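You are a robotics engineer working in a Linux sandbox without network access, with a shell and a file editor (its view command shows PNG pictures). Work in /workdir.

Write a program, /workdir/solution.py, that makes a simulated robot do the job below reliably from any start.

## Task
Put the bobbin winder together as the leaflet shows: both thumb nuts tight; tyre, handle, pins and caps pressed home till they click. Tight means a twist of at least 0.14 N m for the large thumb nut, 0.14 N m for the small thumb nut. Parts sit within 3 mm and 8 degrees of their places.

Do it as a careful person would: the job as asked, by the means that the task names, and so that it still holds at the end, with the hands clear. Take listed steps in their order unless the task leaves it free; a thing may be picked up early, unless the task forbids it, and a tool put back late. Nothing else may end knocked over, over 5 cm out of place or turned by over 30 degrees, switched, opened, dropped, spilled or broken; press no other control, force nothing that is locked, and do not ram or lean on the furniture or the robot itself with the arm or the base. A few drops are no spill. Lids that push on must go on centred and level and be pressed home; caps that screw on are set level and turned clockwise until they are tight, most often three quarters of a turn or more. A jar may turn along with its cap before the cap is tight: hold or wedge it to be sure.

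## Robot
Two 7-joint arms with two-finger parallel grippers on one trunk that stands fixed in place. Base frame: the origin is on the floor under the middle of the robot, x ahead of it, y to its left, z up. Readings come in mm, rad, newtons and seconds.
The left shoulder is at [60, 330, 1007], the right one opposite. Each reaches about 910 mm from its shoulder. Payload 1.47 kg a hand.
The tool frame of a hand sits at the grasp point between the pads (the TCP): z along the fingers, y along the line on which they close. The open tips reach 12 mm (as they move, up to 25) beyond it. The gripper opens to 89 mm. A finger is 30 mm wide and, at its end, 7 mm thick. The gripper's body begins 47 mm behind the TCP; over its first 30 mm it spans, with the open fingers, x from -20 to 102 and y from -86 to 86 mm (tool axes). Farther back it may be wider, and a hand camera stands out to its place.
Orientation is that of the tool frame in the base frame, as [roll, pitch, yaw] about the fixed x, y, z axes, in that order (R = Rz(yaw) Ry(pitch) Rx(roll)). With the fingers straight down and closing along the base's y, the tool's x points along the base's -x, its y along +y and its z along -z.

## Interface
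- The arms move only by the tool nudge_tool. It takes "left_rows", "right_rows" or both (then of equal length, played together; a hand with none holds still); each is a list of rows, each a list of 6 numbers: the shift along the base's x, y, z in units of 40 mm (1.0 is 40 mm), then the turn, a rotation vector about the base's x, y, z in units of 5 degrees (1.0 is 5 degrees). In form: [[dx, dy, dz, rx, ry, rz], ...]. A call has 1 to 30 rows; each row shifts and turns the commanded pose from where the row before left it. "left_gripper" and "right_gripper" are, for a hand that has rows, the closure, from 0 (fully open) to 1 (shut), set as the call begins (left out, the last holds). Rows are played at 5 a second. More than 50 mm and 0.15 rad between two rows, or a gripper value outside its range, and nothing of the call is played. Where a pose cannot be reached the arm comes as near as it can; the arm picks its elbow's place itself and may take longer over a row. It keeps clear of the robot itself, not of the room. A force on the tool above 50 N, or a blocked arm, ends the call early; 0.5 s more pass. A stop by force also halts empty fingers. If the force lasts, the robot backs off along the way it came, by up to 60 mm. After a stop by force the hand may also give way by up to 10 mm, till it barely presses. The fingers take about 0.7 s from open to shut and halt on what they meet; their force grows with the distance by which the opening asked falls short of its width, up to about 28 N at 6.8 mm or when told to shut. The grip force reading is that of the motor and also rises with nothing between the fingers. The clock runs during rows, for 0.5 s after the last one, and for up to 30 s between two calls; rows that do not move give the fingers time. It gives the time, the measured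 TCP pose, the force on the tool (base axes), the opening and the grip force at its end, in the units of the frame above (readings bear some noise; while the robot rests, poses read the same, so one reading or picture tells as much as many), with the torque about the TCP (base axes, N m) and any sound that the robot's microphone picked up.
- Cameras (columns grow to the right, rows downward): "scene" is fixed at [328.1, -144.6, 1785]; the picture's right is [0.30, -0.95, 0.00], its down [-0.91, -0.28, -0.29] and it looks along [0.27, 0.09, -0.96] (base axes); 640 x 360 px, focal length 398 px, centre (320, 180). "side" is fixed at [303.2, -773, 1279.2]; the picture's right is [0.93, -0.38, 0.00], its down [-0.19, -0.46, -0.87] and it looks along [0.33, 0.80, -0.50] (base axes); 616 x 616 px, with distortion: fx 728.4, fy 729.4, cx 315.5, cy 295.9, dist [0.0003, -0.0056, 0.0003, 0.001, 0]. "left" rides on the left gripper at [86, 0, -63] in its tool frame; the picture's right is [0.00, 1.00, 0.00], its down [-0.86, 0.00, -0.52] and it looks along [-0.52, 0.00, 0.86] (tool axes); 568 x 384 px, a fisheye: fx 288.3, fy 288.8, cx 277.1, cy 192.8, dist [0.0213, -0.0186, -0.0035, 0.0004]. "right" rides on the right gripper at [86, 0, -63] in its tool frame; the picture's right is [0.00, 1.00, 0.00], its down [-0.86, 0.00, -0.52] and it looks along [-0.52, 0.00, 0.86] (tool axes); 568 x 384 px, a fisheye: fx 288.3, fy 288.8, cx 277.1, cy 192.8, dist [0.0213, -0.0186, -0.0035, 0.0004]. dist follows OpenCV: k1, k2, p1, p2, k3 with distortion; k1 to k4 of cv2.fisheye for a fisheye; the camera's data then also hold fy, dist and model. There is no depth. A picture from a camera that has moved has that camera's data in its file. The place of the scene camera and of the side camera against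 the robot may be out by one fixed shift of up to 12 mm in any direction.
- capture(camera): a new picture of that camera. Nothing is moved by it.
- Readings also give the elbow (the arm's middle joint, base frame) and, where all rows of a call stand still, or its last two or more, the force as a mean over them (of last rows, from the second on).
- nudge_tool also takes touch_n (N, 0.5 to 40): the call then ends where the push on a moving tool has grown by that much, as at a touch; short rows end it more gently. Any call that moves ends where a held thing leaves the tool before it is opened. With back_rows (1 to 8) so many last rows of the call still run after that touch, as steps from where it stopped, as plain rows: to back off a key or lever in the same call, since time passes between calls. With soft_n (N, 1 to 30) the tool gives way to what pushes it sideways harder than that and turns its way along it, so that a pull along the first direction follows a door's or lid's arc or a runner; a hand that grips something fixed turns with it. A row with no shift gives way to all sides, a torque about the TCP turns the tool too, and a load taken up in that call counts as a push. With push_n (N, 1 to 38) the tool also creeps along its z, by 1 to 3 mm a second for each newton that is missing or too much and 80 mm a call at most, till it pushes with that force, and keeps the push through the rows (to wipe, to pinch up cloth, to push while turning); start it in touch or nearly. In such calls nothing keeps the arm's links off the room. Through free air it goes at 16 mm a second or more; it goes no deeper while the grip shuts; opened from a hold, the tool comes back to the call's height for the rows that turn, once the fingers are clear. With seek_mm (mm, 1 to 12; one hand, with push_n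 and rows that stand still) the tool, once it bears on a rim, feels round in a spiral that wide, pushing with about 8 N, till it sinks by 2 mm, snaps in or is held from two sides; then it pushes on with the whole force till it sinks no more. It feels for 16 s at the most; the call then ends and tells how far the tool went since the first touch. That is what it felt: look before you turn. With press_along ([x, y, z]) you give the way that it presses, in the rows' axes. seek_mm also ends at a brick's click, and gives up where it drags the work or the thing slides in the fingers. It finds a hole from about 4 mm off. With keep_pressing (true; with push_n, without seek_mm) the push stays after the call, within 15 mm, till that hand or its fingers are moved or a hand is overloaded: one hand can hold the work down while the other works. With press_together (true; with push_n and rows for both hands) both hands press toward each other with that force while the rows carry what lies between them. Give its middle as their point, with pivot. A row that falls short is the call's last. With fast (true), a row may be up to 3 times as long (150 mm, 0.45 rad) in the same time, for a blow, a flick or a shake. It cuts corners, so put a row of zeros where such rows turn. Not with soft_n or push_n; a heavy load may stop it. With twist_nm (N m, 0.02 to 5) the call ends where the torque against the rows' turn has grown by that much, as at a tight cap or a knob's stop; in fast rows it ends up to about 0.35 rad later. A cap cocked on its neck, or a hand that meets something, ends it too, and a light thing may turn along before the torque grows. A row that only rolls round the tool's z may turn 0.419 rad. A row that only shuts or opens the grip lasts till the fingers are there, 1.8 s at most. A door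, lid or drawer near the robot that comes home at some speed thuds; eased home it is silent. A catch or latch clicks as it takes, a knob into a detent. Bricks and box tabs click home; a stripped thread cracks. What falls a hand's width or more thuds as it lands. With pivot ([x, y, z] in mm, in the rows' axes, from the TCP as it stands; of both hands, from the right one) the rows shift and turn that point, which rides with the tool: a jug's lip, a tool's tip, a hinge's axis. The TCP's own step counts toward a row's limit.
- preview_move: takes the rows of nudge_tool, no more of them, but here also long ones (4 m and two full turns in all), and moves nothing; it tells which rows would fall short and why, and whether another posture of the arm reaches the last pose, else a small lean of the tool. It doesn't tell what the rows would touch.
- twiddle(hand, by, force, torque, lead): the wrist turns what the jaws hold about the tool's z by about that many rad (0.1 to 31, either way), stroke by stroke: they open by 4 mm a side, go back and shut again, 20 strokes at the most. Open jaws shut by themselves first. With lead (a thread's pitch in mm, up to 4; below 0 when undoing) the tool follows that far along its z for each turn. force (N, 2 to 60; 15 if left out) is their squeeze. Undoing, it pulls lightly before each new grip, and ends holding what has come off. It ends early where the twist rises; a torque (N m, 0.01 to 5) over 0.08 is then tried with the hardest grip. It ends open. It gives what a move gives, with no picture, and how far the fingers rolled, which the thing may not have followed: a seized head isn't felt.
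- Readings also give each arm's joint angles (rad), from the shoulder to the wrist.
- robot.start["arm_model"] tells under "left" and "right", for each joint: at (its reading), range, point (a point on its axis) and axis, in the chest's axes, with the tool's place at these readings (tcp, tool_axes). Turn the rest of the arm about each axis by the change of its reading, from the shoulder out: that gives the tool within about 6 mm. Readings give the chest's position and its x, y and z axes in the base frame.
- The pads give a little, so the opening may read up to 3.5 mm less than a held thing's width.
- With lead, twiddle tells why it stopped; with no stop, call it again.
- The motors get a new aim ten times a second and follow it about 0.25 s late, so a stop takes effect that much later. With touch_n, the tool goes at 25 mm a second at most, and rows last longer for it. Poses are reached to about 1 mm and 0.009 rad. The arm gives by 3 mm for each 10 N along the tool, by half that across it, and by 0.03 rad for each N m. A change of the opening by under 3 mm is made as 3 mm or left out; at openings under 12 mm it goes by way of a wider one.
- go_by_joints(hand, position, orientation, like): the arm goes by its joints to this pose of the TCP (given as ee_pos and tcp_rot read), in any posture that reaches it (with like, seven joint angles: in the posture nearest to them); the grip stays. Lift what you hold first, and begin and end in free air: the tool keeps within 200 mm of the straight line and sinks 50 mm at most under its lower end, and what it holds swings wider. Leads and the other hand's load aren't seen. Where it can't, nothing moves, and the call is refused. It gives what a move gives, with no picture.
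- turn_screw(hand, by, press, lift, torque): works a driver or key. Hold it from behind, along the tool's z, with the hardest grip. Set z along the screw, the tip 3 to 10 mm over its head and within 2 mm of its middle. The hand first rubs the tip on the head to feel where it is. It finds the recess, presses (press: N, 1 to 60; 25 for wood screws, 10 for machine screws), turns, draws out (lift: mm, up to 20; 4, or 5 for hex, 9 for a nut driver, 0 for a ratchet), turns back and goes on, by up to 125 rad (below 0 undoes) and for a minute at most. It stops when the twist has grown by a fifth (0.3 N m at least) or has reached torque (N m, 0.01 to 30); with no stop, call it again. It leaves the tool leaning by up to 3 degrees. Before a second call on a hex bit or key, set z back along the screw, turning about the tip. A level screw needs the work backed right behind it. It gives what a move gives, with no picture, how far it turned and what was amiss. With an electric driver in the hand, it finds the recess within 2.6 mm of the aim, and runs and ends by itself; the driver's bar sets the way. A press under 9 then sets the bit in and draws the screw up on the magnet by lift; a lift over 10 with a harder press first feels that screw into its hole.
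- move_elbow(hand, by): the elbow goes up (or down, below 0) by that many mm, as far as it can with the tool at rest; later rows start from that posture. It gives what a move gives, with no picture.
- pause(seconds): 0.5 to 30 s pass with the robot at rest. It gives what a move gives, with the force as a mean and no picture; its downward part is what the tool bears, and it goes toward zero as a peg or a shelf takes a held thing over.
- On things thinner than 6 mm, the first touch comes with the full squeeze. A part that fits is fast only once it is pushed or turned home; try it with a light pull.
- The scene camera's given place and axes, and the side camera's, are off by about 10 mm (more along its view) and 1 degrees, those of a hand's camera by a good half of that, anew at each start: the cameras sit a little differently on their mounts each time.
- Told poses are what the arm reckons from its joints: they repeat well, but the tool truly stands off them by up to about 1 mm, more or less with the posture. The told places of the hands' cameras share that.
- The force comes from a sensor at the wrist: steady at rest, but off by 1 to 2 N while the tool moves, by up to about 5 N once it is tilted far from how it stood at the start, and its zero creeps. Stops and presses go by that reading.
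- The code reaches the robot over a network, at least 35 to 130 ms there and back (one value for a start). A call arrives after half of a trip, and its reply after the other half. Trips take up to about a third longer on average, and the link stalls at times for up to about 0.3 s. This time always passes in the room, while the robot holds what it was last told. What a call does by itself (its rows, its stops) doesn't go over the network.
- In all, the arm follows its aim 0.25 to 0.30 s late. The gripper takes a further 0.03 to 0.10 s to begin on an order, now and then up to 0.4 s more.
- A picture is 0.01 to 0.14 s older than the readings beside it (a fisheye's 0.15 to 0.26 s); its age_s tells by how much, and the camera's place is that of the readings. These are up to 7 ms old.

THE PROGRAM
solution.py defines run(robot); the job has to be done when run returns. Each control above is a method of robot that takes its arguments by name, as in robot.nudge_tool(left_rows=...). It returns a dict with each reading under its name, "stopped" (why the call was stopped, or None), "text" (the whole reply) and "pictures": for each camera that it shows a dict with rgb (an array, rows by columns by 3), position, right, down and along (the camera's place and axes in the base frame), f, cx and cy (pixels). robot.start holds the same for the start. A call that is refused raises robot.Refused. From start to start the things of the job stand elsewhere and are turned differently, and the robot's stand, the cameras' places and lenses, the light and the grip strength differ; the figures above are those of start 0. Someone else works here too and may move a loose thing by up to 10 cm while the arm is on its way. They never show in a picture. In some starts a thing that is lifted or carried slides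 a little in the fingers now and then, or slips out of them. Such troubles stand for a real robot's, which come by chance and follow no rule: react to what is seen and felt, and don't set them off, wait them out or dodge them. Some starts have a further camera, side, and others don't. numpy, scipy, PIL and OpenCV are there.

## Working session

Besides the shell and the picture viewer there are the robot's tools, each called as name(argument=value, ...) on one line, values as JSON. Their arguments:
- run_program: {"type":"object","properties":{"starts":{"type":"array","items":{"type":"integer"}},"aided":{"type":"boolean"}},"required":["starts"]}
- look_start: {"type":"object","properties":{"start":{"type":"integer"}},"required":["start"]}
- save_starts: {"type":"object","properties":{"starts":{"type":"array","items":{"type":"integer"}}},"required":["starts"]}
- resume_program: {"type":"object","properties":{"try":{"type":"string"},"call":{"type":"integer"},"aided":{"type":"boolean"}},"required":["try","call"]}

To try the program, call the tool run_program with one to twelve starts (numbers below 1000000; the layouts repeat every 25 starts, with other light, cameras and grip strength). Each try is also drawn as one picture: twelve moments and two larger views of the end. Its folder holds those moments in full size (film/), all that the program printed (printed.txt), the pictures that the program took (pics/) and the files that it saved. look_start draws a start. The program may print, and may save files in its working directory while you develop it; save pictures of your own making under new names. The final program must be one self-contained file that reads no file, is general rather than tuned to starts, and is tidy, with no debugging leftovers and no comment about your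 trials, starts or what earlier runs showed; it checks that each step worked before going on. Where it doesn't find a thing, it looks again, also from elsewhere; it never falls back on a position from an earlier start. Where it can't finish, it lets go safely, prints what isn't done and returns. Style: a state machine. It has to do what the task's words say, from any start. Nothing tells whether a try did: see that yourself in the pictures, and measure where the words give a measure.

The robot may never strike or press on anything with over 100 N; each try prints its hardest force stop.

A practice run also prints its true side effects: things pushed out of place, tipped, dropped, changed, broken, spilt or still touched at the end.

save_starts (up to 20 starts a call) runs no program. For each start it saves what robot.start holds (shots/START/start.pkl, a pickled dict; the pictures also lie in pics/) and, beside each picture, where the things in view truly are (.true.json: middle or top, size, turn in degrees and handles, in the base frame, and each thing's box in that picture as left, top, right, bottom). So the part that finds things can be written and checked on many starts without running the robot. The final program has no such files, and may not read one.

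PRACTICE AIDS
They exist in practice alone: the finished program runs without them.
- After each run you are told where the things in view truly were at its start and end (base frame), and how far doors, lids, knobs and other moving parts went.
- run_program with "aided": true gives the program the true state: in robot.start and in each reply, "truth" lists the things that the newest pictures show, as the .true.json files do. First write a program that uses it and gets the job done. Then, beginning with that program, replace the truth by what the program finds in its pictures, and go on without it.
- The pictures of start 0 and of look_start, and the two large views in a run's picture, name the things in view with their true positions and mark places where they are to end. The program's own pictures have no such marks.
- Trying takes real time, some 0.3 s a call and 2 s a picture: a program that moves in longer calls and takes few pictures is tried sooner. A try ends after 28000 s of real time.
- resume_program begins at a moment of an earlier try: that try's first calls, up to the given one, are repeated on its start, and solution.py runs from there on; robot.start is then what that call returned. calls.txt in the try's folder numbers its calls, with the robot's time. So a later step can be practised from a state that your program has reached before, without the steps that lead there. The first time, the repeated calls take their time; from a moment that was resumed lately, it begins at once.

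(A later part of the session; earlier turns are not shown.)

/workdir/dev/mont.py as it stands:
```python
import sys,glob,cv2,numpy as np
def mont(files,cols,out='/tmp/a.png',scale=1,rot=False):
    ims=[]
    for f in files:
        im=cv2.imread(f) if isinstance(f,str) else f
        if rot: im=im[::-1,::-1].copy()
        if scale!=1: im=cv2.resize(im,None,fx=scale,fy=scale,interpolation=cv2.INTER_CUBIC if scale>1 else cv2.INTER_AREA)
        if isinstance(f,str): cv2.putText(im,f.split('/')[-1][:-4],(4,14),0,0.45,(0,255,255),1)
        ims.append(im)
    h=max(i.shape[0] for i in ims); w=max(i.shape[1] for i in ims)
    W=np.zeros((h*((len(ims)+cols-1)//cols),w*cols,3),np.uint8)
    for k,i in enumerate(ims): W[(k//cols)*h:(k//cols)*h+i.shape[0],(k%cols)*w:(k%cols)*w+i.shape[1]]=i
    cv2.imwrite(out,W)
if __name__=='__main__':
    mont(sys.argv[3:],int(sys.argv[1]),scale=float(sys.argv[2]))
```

```bash
cd /workdir && ls && cat solution.py && wc -l src/* && cat dev/harness.py
```

```text
dev
pics
runs
shots
solution.py
src
start0
import sys; sys.path.insert(0,'/workdir/dev')
from harness import *
def run(robot):
    do=Spy.do
    def d(s,name,a):
        r=do(s,name,a)
        for t in r.get('truth') or []:
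            if 'tyre' in t['name'] or 'spindle' in t['name']: print('      T',s.n+1,{k:v for k,v in t.items() if k in('name','centre','tilt','yaw','size')})
        return r
    Spy.do=d
    play(robot,frm=(38,60),call=535,until=lambda job,state: state is State.PRESS or job.step.kind is not TYRE)
      0 src/__pycache__
      6 src/head.txt
    120 src/s10_geom.py
    137 src/s20_shape.py
    136 src/s25_parts.py
    248 src/s30_view.py
    172 src/s35_base.py
    104 src/s40_kin.py
    176 src/s45_room.py
    351 src/s50_find.py
    224 src/s60_arm.py
    381 src/s70_plan.py
    646 src/s80_job.py
   2701 totalwc: src/__pycache__: Is a directory
```

```bash
cd /workdir && cat src/s80_job.py
```

```text
from s70_plan import *
# ----------------------------------------------------------------------------
# The job, as a state machine
# ----------------------------------------------------------------------------

# Views for calibrating: shift from the base's middle toward the arm, lean, roll and distance.
CALIBRATION_VIEWS = ((0, 31, 0, 230), (40, 20, 70, 200), (40, 15, 130, 190), (0, 48, 0, 200),
                     (40, 20, -70, 200), (40, 15, -130, 190), (50, 15, 0, 190))
SEAT_SLACK = 1.5        # the hand is planned to stop this far short of the seat
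LEAST_TWIST, AMPLE_TWIST = 0.16, 0.2    # N m
LIGHT_PUSH, HELD_PUSH, PUSH = 7.0, 24.0, 37.0
CRANK_SLACK = 3.5
MOST_SETBACKS, MOST_SURVEYS, MOST_LOOKS, MOST_MOVES = 14, 6, 30, 20     # for each step
MOST_PRESSES, MOST_FLIPS, MOST_TURNS = 3, 4, 10


class State(Enum):
    CALIBRATE = auto()      # find the base, and from it how each camera sits on its hand
    SURVEY = auto()         # map the table and find the loose parts
    INSPECT = auto()        # look closely at the part that is next
    PLAN = auto()           # choose a grip, or a neighbour that has to go first
    PICK = auto()
    SET_DOWN = auto()       # leave the part on the table, to be gripped anew
    FIT = auto()            # bring the part onto its post
    PRESS = auto()
    SCREW = auto()
    VERIFY = auto()
    TURN_WHEEL = auto()     # bring the crank to where the leaflet shows it
    RECOVER = auto()
    LEAVE = auto()
    END = auto()


class Job:
    """Each state is the method of the same name, which returns the next state or raises a Setback."""

    def __init__(self, robot):
        self.arms = [Arm(robot, side) for side in ('left', 'right')]
        self.arm = self.arms[0]     # the one that is away from home
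        self.room = None
        self.steps = list(LEAFLET)  # still to do
        self.finds = []
        self.errands = []           # finds to be moved aside first
        self.target = self.carry = None
        self.proud = 0.0            # how far the part on its post still is above its seat
        self.seated = False         # whether the hand has felt it go home
        self.pin_lean = np.zeros(3)
        self.flaws = []
        self.count = Counter()

    def run(self, state=State.CALIBRATE):
        while state is not State.END:
            HOOKS.get('state', lambda *a: 0)(self, state)  #DEV
            try:
                state = getattr(self, state.name.lower())()
            except Exception as setback:
                HOOKS.get('error', lambda *a: 0)(setback)  #DEV
                print(f'Setback in {state.name}: {setback}')
                self.count['setbacks'] += 1
                beyond = self.count['setbacks'] - MOST_SETBACKS
                state = State.RECOVER if beyond <= 0 else State.LEAVE if beyond <= 3 else State.END
        undone = '; '.join(self.flaws + [f'the {step.kind.name} is not fitted' for step in self.steps])
        print(f'Not done: {undone}.' if undone else 'The bobbin winder is put together.')

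    @property
    def step(self):
        return self.steps[0]

    # --- helpers

    def planner(self, body):
        return Planner(self.arms, self.room, body, self.count['misses'])

    def use(self, arm):
        """Gives the table to this arm."""
        if arm is not self.arm:
            self.arm.travel(self.arm.home, self.room)
        self.arm = arm
        return arm

    def spend(self, what, most):
        """Counts an attempt, and tells whether it is still allowed in this step."""
        self.count[what] += 1
        return self.count[what] <= most

    def sort_finds(self):
        """Decides what each find is, and enters the likely ones in the room."""
        identify(self.finds, [step.kind for step in self.steps if step not in self.room.fitted])
        self.room.loose = [find.body for find in self.finds if find.kind or find.best.score > CLEAR_SCORE]

    def replace_find(self, old, new):
        self.finds = [find for find in self.finds + [new] if find not in (old, None)]
        self.errands = [new if find is old else find for find in self.errands if new or find is not old]
        self.sort_finds()

    def note(self, body):
        """Enters a part whose place is known, and gives its find."""
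        find = Find({body.kind: Sighting(body, 1.0, 1.0, CLEAR_SCORE)})
        self.replace_find(None, find)
        return find

    def track_base(self, view, point):
        """Brings the base to where this view sees it, most exactly at this point; gives the shift there."""
        base = self.room.base
        seen, count = base_in_view(view, base)
        for guess in base_guesses(view, base.p[2])[:2]:
            if guess.rot[:, 0] @ base.rot[:, 0] < 0:
                guess = guess.turned(turn([0, 0, 180]), guess.p)
            other, other_count = base_in_view(view, guess, (9, 5, 3, 2), (3.0, 0.25))
            if other_count > max(count + 12, 45):
                seen, count = other, other_count
        spot = base.into(point)[:2]
        if count >= 45:
            seen = levelled(seen, spot)
            if norm(seen.out([*spot, 0]) - base.out([*spot, 0])) < 2.5:
                seen = base.toward(seen, min((count - 30) / 45, 1))
            self.room.move_base(Pose(np.r_[seen.p[:2], base.p[2]], seen.rot))
        log('   base', count, self.room.base.p, round(heading(self.room.base.rot[:, 0]), 2))  #DEV
        return self.room.base.out([*spot, 0]) - base.out([*spot, 0])

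    def close_views(self, body):
        """Two close views of the body, by the arm that is at work if it is not much the farther one."""
        planner = self.planner(body)
        for arm in sorted(self.arms, key=lambda arm: norm(arm.joints.shoulder - body.centre) - 60 * (arm is self.arm)):
            poses = planner.viewpoints(arm)
            if poses:
                self.use(arm)
                views = []
                for pose in sorted(poses, key=lambda pose: norm(rotvec_of(pose.rot @ arm.pose.rot.T))):
                    arm.travel(pose, self.room, 0)
                    views.append(arm.look())
                return views
        return []

    def hover(self, stance, aside=0):
        """Brings the hand over a body on the base, and gives the stance's pose as the base is seen from there."""
        arm = self.use(stance.arm)
        arm.travel(stance.pose.shifted(UP * (HOVER + self.proud) + aside), self.room, stance.opening)
        shift = self.track_base(arm.look(), stance.body.centre)
        if norm(shift) > 8:
            raise Setback('the base has been moved')
        return stance.pose.shifted(shift)

    def finishing(self):
        """The state that follows once the part is on its post."""
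        return State.SCREW if self.step.finish is Finish.SCREW and not self.seated else State.VERIFY

    def step_done(self):
        print(f'Fitted: {self.steps.pop(0).kind.name}')
        self.count.clear()
        self.seated, self.proud = False, 0.0
        return State.INSPECT if self.steps else State.LEAVE

    # --- getting to know the place

    def calibrate(self):
        for arm in self.arms:
            if not arm.is_at(arm.home):
                arm.swing(arm.home, arm.joints.posture(arm.home, 0)[0])
            arm.open_to(0)
        for arm in self.arms:
            if not arm.calibrated:
                self.calibrate_camera(self.use(arm))
        return State.SURVEY

    def locate_base(self, arm, heights):
        """Looks for the base from high up, from one place after the other."""
        for ahead, aside in ((620, -200), (620, 50), (470, -200), (470, 50), (560, -400)):
            pose = aimed(arm.joints.shoulder + [ahead, arm.sign * aside, -250], hand_frame(0, 31), 380)
            arm.swing(pose, arm.joints.posture(pose, 0)[0])
            base = search_base(arm.look(), heights)
            if base:
                return base
        raise Setback('the base is not in sight')

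    def calibrate_camera(self, arm):
        base = self.locate_base(arm, arm.joints.shoulder[2] - 250 + np.array([0, -30, 30, -60, 60, -90]))
        room, views = Room(base), []
        for aside, lean, roll, distance in CALIBRATION_VIEWS:
            point = base.p + [0, arm.sign * aside, 0]
            poses = [aimed(point, hand_frame(arm.joints.azimuth(point), lean + more, roll), distance)
                     for more in range(0, 30, 5)]
            poses = [pose.shifted(UP * max(base.p[2] + 100 - pose.p[2], 0)) for pose in poses]
            pose = next((pose for pose in poses if arm.posture(pose, room)[0] is not None), None)
            if pose:
                arm.travel(pose, room)
                views.append(arm.look())
        _, base, trusted = calibrate(views, base)
        if not trusted:
            raise Setback(f'the pictures of the {arm.side} camera do not agree')
        room = Room(faced(base, views))
        arm.mount, base, _ = calibrate(views, room.base, self.feel_height(arm, room))
        arm.cast = colour_cast([view.correct(arm.mount) for view in views], base)
        log('  calibrated', arm.side, arm.mount, base.p, room.base.p)  #DEV
        if self.room is None:
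            self.room = Room(base)
        else:
            gap = self.room.base.p - base.p
            arm.offset = gap if norm(gap) < 4 else gap * UP
            self.room.move_base(base.shifted(arm.offset))
        arm.calibrated = True
        arm.rest()

    def feel_height(self, arm, room):
        """Touches bare places of the base with the finger tips, and gives its height, or None."""
        for spot in ((-38, 15 * arm.sign - 10), (38, -25)):
            point = room.base.out([*spot, 0])
            rot = hand_frame(arm.joints.azimuth(point), 20 if spot[0] > 0 else 15)
            pose = Pose(point - rot @ [-PAD_HALF, 0, tip_reach(0)], rot)
            if arm.posture(pose, room)[0] is not None:
                arm.travel(pose.shifted(UP * HOVER), room)
                arm.descend(pose.shifted(UP * 5), 4, 0)
                if not arm.stopped:
                    arm.shift(-UP * 10, pace=0.5, touch_n=3)
                touched = arm.stopped
                arm.rest()
                height = arm.pose.out(hand_points(arm.width)[0])[:, 2].min()
                arm.rise(HOVER + 10)
                if touched and abs(height - point[2]) < 4:
                    return height
        return None

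    def survey(self):
        if not self.spend('surveys', MOST_SURVEYS):
            return State.LEAVE
        room, views = self.room, []
        if self.finds or room.fitted:
            self.arm.travel(self.arm.home, room)
            base = self.locate_base(self.arm, [room.base.p[2]])
            if base.rot[:, 0] @ room.base.rot[:, 0] < 0:
                base = base.turned(turn([0, 0, 180]), base.p)
            if norm(base.p[:2] - room.base.p[:2]) > 2:
                room.move_base(Pose(np.r_[base.p[:2], room.base.p[2]], base.rot))
        other = self.count['surveys'] % 2 == 0
        for arm in sorted(self.arms, key=lambda arm: arm is not self.arm):
            views += self.sweep_table(self.use(arm), other)
        mosaic = Mosaic(views, room)
        area = map_room(mosaic, room)
        kinds = [step.kind for step in self.steps if step not in room.fitted]
        self.finds = find_parts(views, mosaic, area, room, kinds)
        self.sort_finds()
        HOOKS.get('survey', lambda *a: 0)(self, views)  #DEV
        self.errands = [find for find in self.finds if find.kind and self.will_be_shut_in(find.body)]
        return State.INSPECT

    def sweep_table(self, arm, other):
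        """Views from above of the arm's half of the table; `other` takes them from between the usual places."""
        room, relief, views = self.room, self.room.overview(), []
        for row, aside in enumerate(range(0 if other else 60, 600, 140)):
            for ahead in ((-225, -110, 10) if other else (-170, -50, 70))[::-1 if row % 2 else 1]:
                point = np.array([room.base.p[0] + ahead, room.base.p[1] + arm.sign * aside, room.table])
                pose = aimed(point, hand_frame(arm.joints.azimuth(point) / 2, 31), 200 if other else 220)
                pose = pose.shifted(UP * max(32 - relief.gap(pose.out(arm.cloud(0)), 12), 0))
                if arm.posture(pose, room)[0] is not None:
                    arm.travel(pose, room, 0)
                    views.append(arm.look())
        return views

    def will_be_shut_in(self, body):
        """Whether the parts that go on the base before this one will make it much harder to grip."""
        if norm(body.centre - self.room.base.p) > 280:
            return False
        later = copy.copy(self.room)
        earlier = itertools.takewhile(lambda step: step.kind is not body.kind, LEAFLET)
        later.fitted = {step: self.room.seat_of(step) for step in earlier}
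        cost = Planner(self.arms, later, body).grasp_cost()
        return cost > 6 and cost > Planner(self.arms, self.room, body).grasp_cost() + 2.5

    # --- fetching a part

    def inspect(self):
        kind = self.step.kind
        choices = [find for find in self.finds if find.kind is kind]
        needed = sum(step.kind is kind for step in self.steps)
        if self.seated and sum(find.claim(kind) > 0.85 for find in choices) < needed:
            self.room.fitted[self.step] = self.room.seat_of(self.step)
            self.sort_finds()
            return self.step_done()
        self.seated = False
        best = max(choices, key=lambda find: find.claim(kind), default=None)
        if best is None or best.trust < 0.3 and self.count['surveys'] < MOST_SURVEYS:
            return State.SURVEY
        self.target = self.look_closely(self.errands[-1] if self.errands else self.rival(best) or best)
        if self.target in self.errands or self.target and self.target.kind is kind and not self.rival(self.target):
            return State.PLAN
        return State.INSPECT if self.spend('looks', MOST_LOOKS) else State.LEAVE

    def rival(self, find):
        """If this find is doubtful even from near by: another one that might be the part, and has had no close look."""
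        kind = self.step.kind
        rivals = [other for other in self.finds if not other.close and other.kind is None and other.claim(kind) > 0.25]
        doubtful = find.close and find.claim(kind) < 0.75
        return max(rivals, key=lambda other: other.claim(kind)) if doubtful and rivals else None

    def look_closely(self, old):
        """Replaces the find by what close views show there, which may be nothing."""
        views = self.close_views(old.body)
        new = find_again(old, views, self.room, [step.kind for step in self.steps])
        HOOKS.get('inspect', lambda *a: 0)(self, old, new, views)  #DEV
        if new:
            sightings = {kind: seen for kind, seen in new.sightings.items() if new.claim(kind) > 0.45}
            new = Find(sightings, close=True, trust=old.trust) if sightings else None
        self.replace_find(old, new)
        if new and new.kind is WHEEL:
            new.body.crank = find_crank(new.body, views, False, range(0, 360, 2))[0]
< truncated lines 306-356 >
... pose = take.pose.shifted(shift)
        arm.descend(pose, 4)
        if not arm.is_at(pose, 2.5):
            raise Setback(f'the fingers met something on their way to the {body.kind.name}')
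        arm.grip(take.grip.width, body.kind.name)
        arm.held = replace(body, centre=body.centre + shift).moved(arm.pose.inverse())
        arm.held.centre[1], arm.held.axis = 0, unit(arm.held.axis * [1, 0, 1])
        self.replace_find(self.target, None)
        arm.rise(HOVER, pace=8)
        on_base = (np.abs(self.room.base.into(self.carry.put.body.centre)[:2]) < BASE_HALF).all()
        return State.FIT if on_base else State.SET_DOWN

    def set_down(self):
        self.lay_down(self.carry.put)
        return State.INSPECT

    def lay_down(self, put):
        arm = self.arm
        arm.travel(put.pose.shifted(UP * HOVER), self.room)
        arm.descend(put.pose.shifted(-UP * 3), 2.5, 9)
        body = replace(put.body, centre=np.r_[arm.load().centre[:2], put.body.centre[2]])
        if angle(body.axis, UP) < body.shape.tipping:
            rise = body.shape.height / 2 - body.shape.depth(body.axis)
            body = replace(body, centre=body.centre + UP * rise, axis=UP)
        arm.open_to(put.opening)
        self.note(body)
        arm.rise(HOVER)

    # --- mounting it

    def fit(self):
        arm, step = self.arm, self.step
        arm.clicked = False
        for reach in (1.5, 2.8, 4.0):
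            zero = self.line_up()
            if self.thread_on(zero, reach):
                break
        else:
            raise Setback(f'the {step.kind.name} does not go onto its place')
        if step.post is SPOOL_SOCKET and step.kind is not SPOOL_PIN:
            arm.glide(self.poised(self.foot_height()), pace=0.5)    # the pin has play in its socket: draw it upright
        arm.descend(self.poised(step.seat - 3, False), 4, 9)
        if step.finish is Finish.CLICK:
            arm.bear_down(zero, HELD_PUSH, self.poised(step.seat - 1.5).p[2])
        elif step.finish is Finish.REST and self.foot_height() > step.seat + 2.5:
            arm.bear_down(zero, LIGHT_PUSH, self.poised(step.seat + 1).p[2])
        self.proud = max(self.foot_height() - step.seat, 0)
        self.seated = arm.clicked if step.finish is Finish.CLICK else step.finish is Finish.REST and self.proud < 4
        self.room.fitted[step] = replace(self.room.seat_of(step), crank=arm.load().crank)
        arm.open_to(self.carry.put.opening)
        arm.rise(HOVER)
        return self.finishing()

    def thread_on(self, zero, reach):
        """Dabs the part at its post, then at places round it, and tells whether it has found its way on."""
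        arm, entry = self.arm, self.step.entry
        rim, aim = entry, self.pin_lean * (self.step.post is SPOOL_SOCKET)
        for offset in [aim] + [aim + reach * level(yaw) for yaw in range(0, 360, 360 // int(4 * reach))]:
            arm.glide_free(self.poised(rim + 3).shifted(offset), pace=5)
            arm.descend(self.poised(entry - 4).shifted(offset), 4, 8)
            rim = max(rim, self.foot_height())
            if arm.stopped:
                arm.bear_down(zero, LIGHT_PUSH, self.poised(entry - 3.5).p[2])
            if arm.clicked or self.foot_height() < max(rim - 3.5, entry - 2.8):
                return True
            arm.shift(UP * (rim + 3 - self.foot_height()), pace=5)
        return False

    def line_up(self):
        """Holds the part over its post, looks at both, and brings it down to just above the entry."""
        arm, step, room, put = self.arm, self.step, self.room, self.carry.put
        for _ in range(2):
            seat = room.seat_of(step)
            top = max(room.relief(seat.centre, 80).under(seat.points()).max(), room.base.p[2] + step.entry)
            pose = put.pose.shifted(seat.centre - put.body.centre + UP * (top + 14 - seat.foot[2]))
            if norm((pose.p - arm.pose.p)[:2]) < 8 and arm.is_at(pose, 60):
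                arm.glide(pose)
            else:
                arm.travel(pose, room)
            view = arm.look()
            if norm(self.track_base(view, seat.centre)) < 8:
                break
        if step.post is CRANK_POST:
            crank, match = find_crank(room.part(WHEEL), [view], False, np.arange(-8, 8.1, 0.5))
            log('   crank', heading(room.part(WHEEL).crank), heading(crank), match)  #DEV
            room.part(WHEEL).crank = crank if match > 0.25 else room.part(WHEEL).crank
        self.look_in_hand(view)
        zero = arm.force
        arm.glide_free(self.poised(top + 8 - room.base.p[2]), pace=5)
        return zero

    def look_in_hand(self, view):
        """Corrects where the part sits between the fingers, also if it has slid."""
        arm, load = self.arm, self.arm.load()
        patch = Patch(view, load.centre, load.shape.size + 16)
        closing = arm.pose.rot[:, 1]
        was_up = arm.pose.rot @ self.carry.take.pose.rot[2]
        sideways = unit(cross(closing, was_up))
        frame = np.array([sideways, closing, cross(sideways, closing)]).T
        fit = refine(load.shape, [patch], Fit(load.centre, load.axis), spread=(2, 0.7, 0.5), lean=1, frame=frame)
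        slid = max((refine(load.shape, [patch], Fit(load.centre - UP * down, load.axis), spread=(1.5, 0.7, 1.5), lean=1,
                           frame=frame) for down in (-3, 0, 3, 6, 9)), key=lambda fit: fit.evidence)
        show(patch, load.shape, fit, 'held'); log('   held', fit.centre - load.centre, '%.1f m %.2f' % (angle(fit.axis, load.axis), fit.match), 'slid', slid.centre - load.centre, '%.1f m %.2f' % (angle(slid.axis, load.axis), slid.match))  #DEV
        if slid.match > fit.match + (0.12 if norm(slid.centre - load.centre) > 4 else 0.25):
            fit = slid
        if fit.match > 0.2:
            arm.held = replace(load, centre=fit.centre, axis=fit.axis).moved(arm.pose.inverse())

    def poised(self, height, centred=True):
        """The tool's pose that holds the part upright with its foot this high over the base, by default at its post."""
        load, seat = self.arm.load(), self.room.seat_of(self.step)
        upright = self.arm.pose.turned(turn_between(load.axis, UP), load.foot)
        return upright.shifted((seat.foot + UP * (height - self.step.seat) - load.foot) * [centred, centred, 1])

    def foot_height(self):
        return self.arm.load().foot[2] - self.room.base.p[2]

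    def press(self):
        self.count['presses'] += 1
        seat, seen = self.room.fitted[self.step], self.target.body
        stance = self.planner(seat).press()
        if not stance:
            raise Setback(f'the fingers cannot get at the {seat.kind.name}')
        log('  press', stance)  #DEV
        lean = seen.axis * [1, 1, 0]
        home = self.hover(stance, lean * seat.shape.height).shifted(-UP * PRESS_START)
        arm, anchor = self.arm, home.p
        arm.clicked, zero = False, arm.force
        arm.descend(home.shifted(lean * seat.kind.push_face[0] - UP * 3), 4, self.proud + 8)
        if seat.kind.stem:
            arm.shift(UP * 1.5)
            arm.grip(seat.kind.stem, seat.kind.name)
            closing, anchor = arm.pose.rot[:, 1], None
            arm.shift(np.zeros(3), closing * (rotvec_of(turn_between(seen.axis, UP)) @ closing),
                      pivot=(seen.foot - arm.pose.p).tolist())
        arm.bear_down(zero, PUSH, home.p[2] - 3, anchor)
        self.seated, self.proud = arm.clicked, 0.0
        arm.open_to(stance.opening)
        arm.rise(HOVER)
        return State.VERIFY

    def screw(self):
        step, nut = self.step, self.room.fitted[self.step]
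        stance = self.planner(nut).sweep(105)
        if not stance:
            raise Setback(f'the fingers cannot get at the {nut.kind.name}')
        log('  sweep', stance.sweep, stance)  #DEV
        start, arm = self.hover(stance), self.arm
        arm.descend(start.shifted(UP * self.proud), 4)
        feed = step.pitch * stance.sweep / 360
        for stroke in range(int((self.proud + 3 * step.pitch) / feed)):
            for _ in range(2):
                if not arm.is_at(start.shifted(UP * self.proud), 1.0):
                    arm.orbit(start.shifted(UP * self.proud), nut.centre + UP * self.proud)
            zero = arm.force, arm.torque
            arm.grip(stance.grip.width, nut.kind.name)
            arm.shift(-UP * (feed + (stroke < 2)), [0, 0, -stance.sweep], pivot=(nut.centre - arm.pose.p).tolist(),
                      twist_nm=0.12)
            self.proud = max(self.proud - feed, 0)
            self.seated = bool(arm.stopped) and self.tighten(nut, zero)
            arm.open_to(stance.opening)
            if self.seated:
                break
        arm.rise(HOVER)
        return State.VERIFY

    def tighten(self, nut, zero):
        """Turns on in small steps till the twist is ample or the fingers slip; tells whether the nut is tight."""
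        arm, twists = self.arm, [0.0]
        for _ in range(16):
            twists.append((arm.torque - zero[1] + cross(arm.pose.p - nut.centre, arm.force - zero[0]) / 1000)[2])
            log('   twist %.3f' % twists[-1])  #DEV
            if np.mean(twists[-2:]) > AMPLE_TWIST:
                return True
            arm.shift(np.zeros(3), [0, 0, -2], pivot=(nut.centre - arm.pose.p).tolist())
        return np.median(twists[-8:]) > LEAST_TWIST

    def verify(self):
        step, room = self.step, self.room
        seat = room.fitted[step]
        views = self.close_views(seat)
        if not views:
            raise Setback(f'no camera gets near the {seat.kind.name}')
        self.track_base(views[-1], seat.centre)
        if step.post in (WHEEL_POST, CRANK_POST) and room.part(WHEEL):
            wheel = room.part(WHEEL)
            crank, match = find_crank(wheel, views, step.post is CRANK_POST, np.arange(0, 360, 1.5))
            log('   crank', wheel.crank is not None and heading(wheel.crank), heading(crank), match)  #DEV
            wheel.crank = crank if match > 0.2 else wheel.crank
            seat.centre = room.seat_of(step).centre
        seen = find_on_post(step, seat, views)
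        HOOKS.get('verify', lambda *a: 0)(self, seat, seen, views)  #DEV
        self.proud = max(seen.body.centre[2] - seat.centre[2], 0)
        if seen.match < 0.24 or seen.colour < 0.15 or seen.body.centre[2] < seat.centre[2] - 3:
            del room.fitted[step]
            return State.SURVEY
        if step.finish is Finish.SCREW and not (self.seated and self.proud < 3):
            self.seated = False
            raise Setback(f'the {step.kind.name} is not tight yet')
        if step.finish is Finish.CLICK and not self.seated and self.count['presses'] < MOST_PRESSES:
            self.target = Find({step.kind: seen})
            return State.PRESS
        if self.proud > (3 if not self.seated else 6 if step.finish is Finish.REST else np.inf):
            if self.spend('doubts', 1):
                raise Setback(f'the {step.kind.name} does not seem to be all the way down')
            return self.take_back(seen.body, Planner.aside)
        if step.finish is Finish.CLICK and not self.seated and step.kind.reversible and self.spend('flips', MOST_FLIPS):
            return self.take_back(seat, Planner.turn_over)  # its faces look alike, but only one of them catches
        if step.post in (WHEEL_POST, CRANK_POST) and room.part(WHEEL) and abs(self.crank_error()) > CRANK_SLACK:
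            if self.spend('turns', MOST_TURNS):
                return State.TURN_WHEEL
            if step.kind is HANDLE:
                self.flaws.append('the crank does not point as in the leaflet')
        if step.finish is Finish.CLICK and not self.seated:
            self.flaws.append(f'the {step.kind.name} has not clicked')
        if step.kind in (SPOOL_PIN, FELT, SPOOL):
            self.pin_lean = find_pin_tip(room.part(SPOOL_PIN), 9 if step.kind is SPOOL else 50, views)
        if step.kind is SPOOL and norm(find_felt(room.part(FELT), seat, views)) > 4:
            self.flaws.append('the felt pad has slid aside under the spool')
        return self.step_done()

    def take_back(self, body, plan):
        """Has the step's part lifted off its post and laid down by this plan, to be fitted anew."""
        del self.room.fitted[self.step]
        self.seated, self.count['presses'], self.count['doubts'] = False, 0, 0
        self.target = self.note(body)
        self.carry = plan(self.planner(body))
        return State.PICK if self.carry else State.INSPECT

    def crank_error(self):
        return wrap(heading(self.room.part(WHEEL).crank) - heading(self.room.base.rot[:, 0]) - CRANK_HEADING)

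    def turn_wheel(self):
        wheel, error = self.room.part(WHEEL), self.crank_error()
        stance = self.planner(wheel).sweep(abs(error))
        if not stance:
            self.count['turns'] = MOST_TURNS
            return State.VERIFY
        log('  wheel', error, stance.sweep, stance)  #DEV
        by = -np.clip(error, -stance.sweep, stance.sweep)
        if by > 0:
            stance = replace(stance, pose=stance.pose.turned(turn([0, 0, -stance.sweep]), wheel.centre))
        self.proud = 0.0
        pose, arm = self.hover(stance), self.arm
        arm.descend(pose, 4)
        if not arm.is_at(pose, 2.5):
            raise Setback('the fingers met something on their way to the hub')
        arm.grip(stance.grip.width, 'hub')
        arm.shift(np.zeros(3), [0, 0, by], pivot=(wheel.centre - arm.pose.p).tolist(), twist_nm=0.5)
        wheel.crank = turn([0, 0, by]) @ wheel.crank
        arm.open_to(stance.opening)
        arm.rise(HOVER)
        return State.VERIFY

    # --- when things go wrong, and at the end

    def let_go(self):
        """Takes the hand up and away, leaves what it holds on the table, and brings the arm home."""
        arm = self.arm
        if arm.gripping and arm.held is None:
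            arm.open_to(arm.width + 6)
        if arm.pose.p[2] < arm.home.p[2] - 20:
            arm.shift(UP * 50, pace=10)
        if arm.held is not None:
            self.lay_down(self.planner(arm.held).put_down(arm) or self.carry.take)
        if self.room:
            arm.travel(arm.home, self.room)

    def recover(self):
        self.let_go()
        if not all(arm.calibrated for arm in self.arms):
            return State.CALIBRATE
        if self.target in self.finds:
            self.target.trust /= 2
            self.sort_finds()
        lost, self.arm.lost, seat = self.arm.lost, None, self.room.seat_of(self.step)
        self.count['misses'] += lost is None
        if lost and lost.kind is seat.kind and norm((lost.centre - seat.centre)[:2]) < 12:
            self.room.fitted[self.step] = seat
            return State.VERIFY
        return self.finishing() if self.step in self.room.fitted else State.INSPECT

    def leave(self):
        self.let_go()
        for arm in self.arms:
            arm.open_to(OPEN)
        return State.END


def run(robot):
    Job(robot).run()
```

```bash
cd /workdir && cat dev/harness.py; sed -n 304,358p src/s80_job.py
```

```text
import sys,os,glob,pickle,time,traceback; sys.path[:0]=['/workdir/src','/workdir/dev']
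import s10_geom, s80_job
from s80_job import *
from draw import overlay
from mont import mont
np.set_printoptions(precision=2,suppress=True,linewidth=250,legacy='1.25')
SINGLE={('k',k.name):k for k in KINDS}; SINGLE.update({('s',k.name):k.shape for k in KINDS}); SINGLE.update({('t',i):s for i,s in enumerate(LEAFLET)})
SINGLE.update({('f',i):s for i,s in enumerate([*FIXTURES.values(),PEG,SOCKET,BOSS])})
IDS={id(v):k for k,v in SINGLE.items()}
class Pk(pickle.Pickler):
    def persistent_id(s,o):
        if id(o) in IDS: return IDS[id(o)]
        if isinstance(o,Spy): return ('robot',0)
    def reducer_override(s,o):
        if isinstance(o,View): d=dict(vars(o)); d['rgb']=None; d['mask']=None; return (revive,(d,))
        return NotImplemented
def revive(d):
    v=View.__new__(View); v.__dict__.update(d); f=glob.glob(WHERE[0]+'/../'+v.file+'.png'); v.rgb=cv2.imread(f[0])[...,::-1].copy() if f else None; return v
WHERE=['.']
def dump(o,f): Pk(open(f,'wb')).dump(o)
def load(f,robot=None):
    WHERE[0]=os.path.dirname(os.path.abspath(f))
    u=pickle.Unpickler(open(f,'rb')); u.persistent_load=lambda k:robot if k[0]=='robot' else SINGLE[k]; return u.load()
def rundir(run,k=None): return glob.glob('/workdir/runs/%03d_start%s/'%(int(run),'*' if k is None else k))[0]
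def st_repr(st):
    z=st.pose.rot[:,2]; return '[%s l%.0f to%.0f y%.0f %s o%.0f c%.1f]'%(st.arm.side[0],angle(z,-UP),wrap(heading(z)-st.arm.joints.azimuth(st.pose.p)),np.degrees(np.arcsin(st.pose.rot[2,1])),'top' if st.pose.rot[2,0]>=0 else 'low',st.opening,st.cost)
Stance.__repr__=st_repr
class Spy:
    def __init__(s,robot,n=0): s.robot=robot; s.start=robot.start; s.Refused=robot.Refused; s.n=n; s.job=None; s.clock=0; s.truth={}
    def do(s,name,a):
        try: return getattr(s.robot,name)(**a)
        except s.Refused as e: print('    REFUSED',name,e); raise
    def __getattr__(s,name):
        def call(**a):
            r=s.do(name,a); s.n+=1; s.clock=r.get('clock',s.clock)
            ex=' '.join(l for l in r['text'].split('\n') if l and not l.startswith(('left_','right_','clock','chest','left joints','right joints')))
            ex=re.sub(r'stops so far: \d+ ?','',ex); ex=ex.replace('the force on the tool changed by as much as was asked','TOUCH').split('; the commanded')[0][:200]
            if name=='nudge_tool':
                h='left' if 'left_rows' in a else 'right'; opts={k:v for k,v in a.items() if k in('touch_n','push_n','twist_nm')}
                if opts or ex or a.get(h+'_gripper')==1 or abs(r[h+'_wrist_force'][2])>4.5:
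                    arm=[x for x in s.job.arms if x.side==h][0]; P=Pose(np.array(r[h+'_ee_pos'])+arm.offset,Rotation.from_euler('xyz',r[h+'_tcp_rot']).as_matrix())
                    w=s.job.room.base.into(arm.held.moved(P).foot if arm.held else P.p) if s.job.room else P.p
                    print('    #%d'%s.n,'foot' if arm.held else 'tcp',w.round(1),'F',np.round(r[h+'_wrist_force'],1),'w',r[h+'_gripper_width'],opts or '',ex)
            elif ex and name!='capture': print('    #%d'%s.n,name,ex)
            return r
        return call
def play(robot,frm=None,call=None,until=None,edit=None):
    sys.stdout=open('out.txt','w',1); spy=Spy(robot,call or 0); ims=[]; t0=time.process_time(); os.makedirs('ck',exist_ok=True)
    if frm is None: job,state=Job(spy),State.CALIBRATE
    else:
        job,state=load(sorted(glob.glob(rundir(*frm)+'ck/%04d_*.pkl'%call))[0],spy)
        for a in job.arms: a.read(robot.start); vars(a).setdefault("lost",None)
    spy.job=job
    look=Arm.look
    os.makedirs('v',exist_ok=True)
    def looking(a): v=look(a); v.file='v/%04d'%spy.n; cv2.imwrite(v.file+'.png',v.rgb[...,::-1]); return v
    Arm.look=looking
    def show_(patch,shape,fit,text,extra=''):
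        ims.append(overlay(patch,[(shape,fit)],170,'%d %s %s\n%s'%(spy.n,text,'%.2f'%fit.match if hasattr(fit,'match') else '',extra))); mont(ims,10,'fits.png')
    def state_(job,state):
        print('%s #%d %s t=%.0f cpu=%.0f'%(state.name,spy.n,job.steps[0].kind.name if job.steps else '',spy.clock,time.process_time()-t0))
        if not glob.glob('ck/%04d_*'%spy.n): dump((job,state),'ck/%04d_%s.pkl'%(spy.n,state.name))
        if until and until(job,state): raise SystemExit
    def error_(e):
        if not isinstance(e,Setback): traceback.print_exc(file=sys.stdout); raise SystemExit
    def fs(f): return ' '.join('%s:%.0f'%(k.name.replace(' ','_'),s.score) for k,s in f.sightings.items())
    def survey_(job,views):
        dump((job.room,views),'ck/survey_%04d.pkl'%spy.n)
        for f in job.finds:
            if f.kind or f.best.score>12: print('   find',f.kind and f.kind.name,f.body.centre.round(),'tilt %.0f'%angle(f.body.axis,UP),fs(f))
    def inspect_(job,old,new,views):
        dump((job.room,old,views,job.steps),'ck/inspect_%04d.pkl'%spy.n)
        if new:
            s=new.sightings.get(old.body.kind,new.best); b=s.body; print('   seen',b.kind.name,b.centre.round(1),'moved',(b.centre-old.body.centre).round(1),'tilt %.0f hd %.0f m %.2f c %.2f'%(angle(b.axis,UP),heading(b.axis),s.match,s.colour),fs(new))
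        else: b=old.body; print('   nothing at',b.kind.name,b.centre.round())
        for v in views: show_(Patch(v,b.centre,b.shape.size+10),b.shape,b,'insp',b.kind.name)
    def verify_(job,seat,seen,views):
        dump((job.room,job.step,seat,views),'ck/verify_%04d.pkl'%spy.n)
        for v in views: show_(Patch(v,seat.centre,seat.shape.size+10),seat.shape,seen.body,'ver %.2f'%seen.match,seat.kind.name)
    HOOKS.update(log=print,show=show_,state=state_,error=error_,survey=survey_,inspect=inspect_,verify=verify_)
    if edit: state=edit(job,state) or state
    try: job.run(state)
    except SystemExit: pass
    print('END t=%.0f cpu=%.0f'%(spy.clock,time.process_time()-t0))
        if new and new.kind is WHEEL:
            new.body.crank = find_crank(new.body, views, False, range(0, 360, 2))[0]
        return new

    def plan(self):
        if not self.spend('moves', MOST_MOVES):
            return State.LEAVE
        body = self.target.body
        planner = self.planner(body)
        hindrance = self.hindrance(planner)
        if hindrance:
            self.errands.append(hindrance)
            return State.INSPECT
        if self.target in self.errands:
            self.errands.remove(self.target)
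            self.carry = planner.aside()
            return State.PICK if self.carry else State.INSPECT
        seat = self.room.seat_of(self.step)
        self.carry = planner.first_carry(replace(seat, centre=seat.centre + UP * SEAT_SLACK))
        if not self.carry:
            raise Setback(f'there is no way to grip the {body.kind.name}')
        return State.PICK

    def hindrance(self, planner):
        """A loose neighbour that lies on the target or keeps the fingers from it, or None."""
        body = planner.body
        near = [find for find in self.finds if find.body in self.room.loose and find.body is not body
                and find not in self.errands and not self.count[find.kind]
                and norm(find.body.centre - body.centre) < body.shape.size + find.body.shape.size + 35]
        own = Relief(body.centre, 150, np.inf)
        own.heights[own.cells(body.points())] = body.centre[2]
        gains = {find: 10.0 * np.any(find.body.points()[:, 2] > own.under(find.body.points()) + 3) for find in near}
        cost = planner.grasp_cost() if near else 0
        if cost > 7:
            gains = {find: max(gain, cost - planner.grasp_cost([find.body])) for find, gain in gains.items()}
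        worst = max(gains, key=gains.get, default=None)
        if worst is None or gains[worst] < 3:
            return None
        self.count[worst.kind] += 1
        return worst

    def pick(self):
        take = self.carry.take
        arm, body = self.use(take.arm), take.body
        log('  carry %.1f grip %.1f' % (self.carry.cost, take.grip.cost), take, self.carry.put)  #DEV
        arm.travel(take.pose.shifted(UP * HOVER), self.room, take.opening)
        patch = Patch(arm.look(), body.centre, body.shape.size + 10)
        fit = refine(body.shape, [patch], Fit(body.centre, body.axis), spread=(1.2, 1.2, 0.3), lean=0.5)
        show(patch, body.shape, fit, 'hover'); log('   hover', fit.centre - body.centre, '%.2f %.0f' % (fit.match, fit.evidence))  #DEV
        if fit.match < 0.16 and fit.evidence < -4:
            raise Setback(f'the {body.kind.name} is no longer there')
        shift = (fit.centre - body.centre) * [1, 1, 0] * np.clip(fit.match / 0.15 - 1, 0, 1)
        pose = take.pose.shifted(shift)
        arm.descend(pose, 4)
        if not arm.is_at(pose, 2.5):
```

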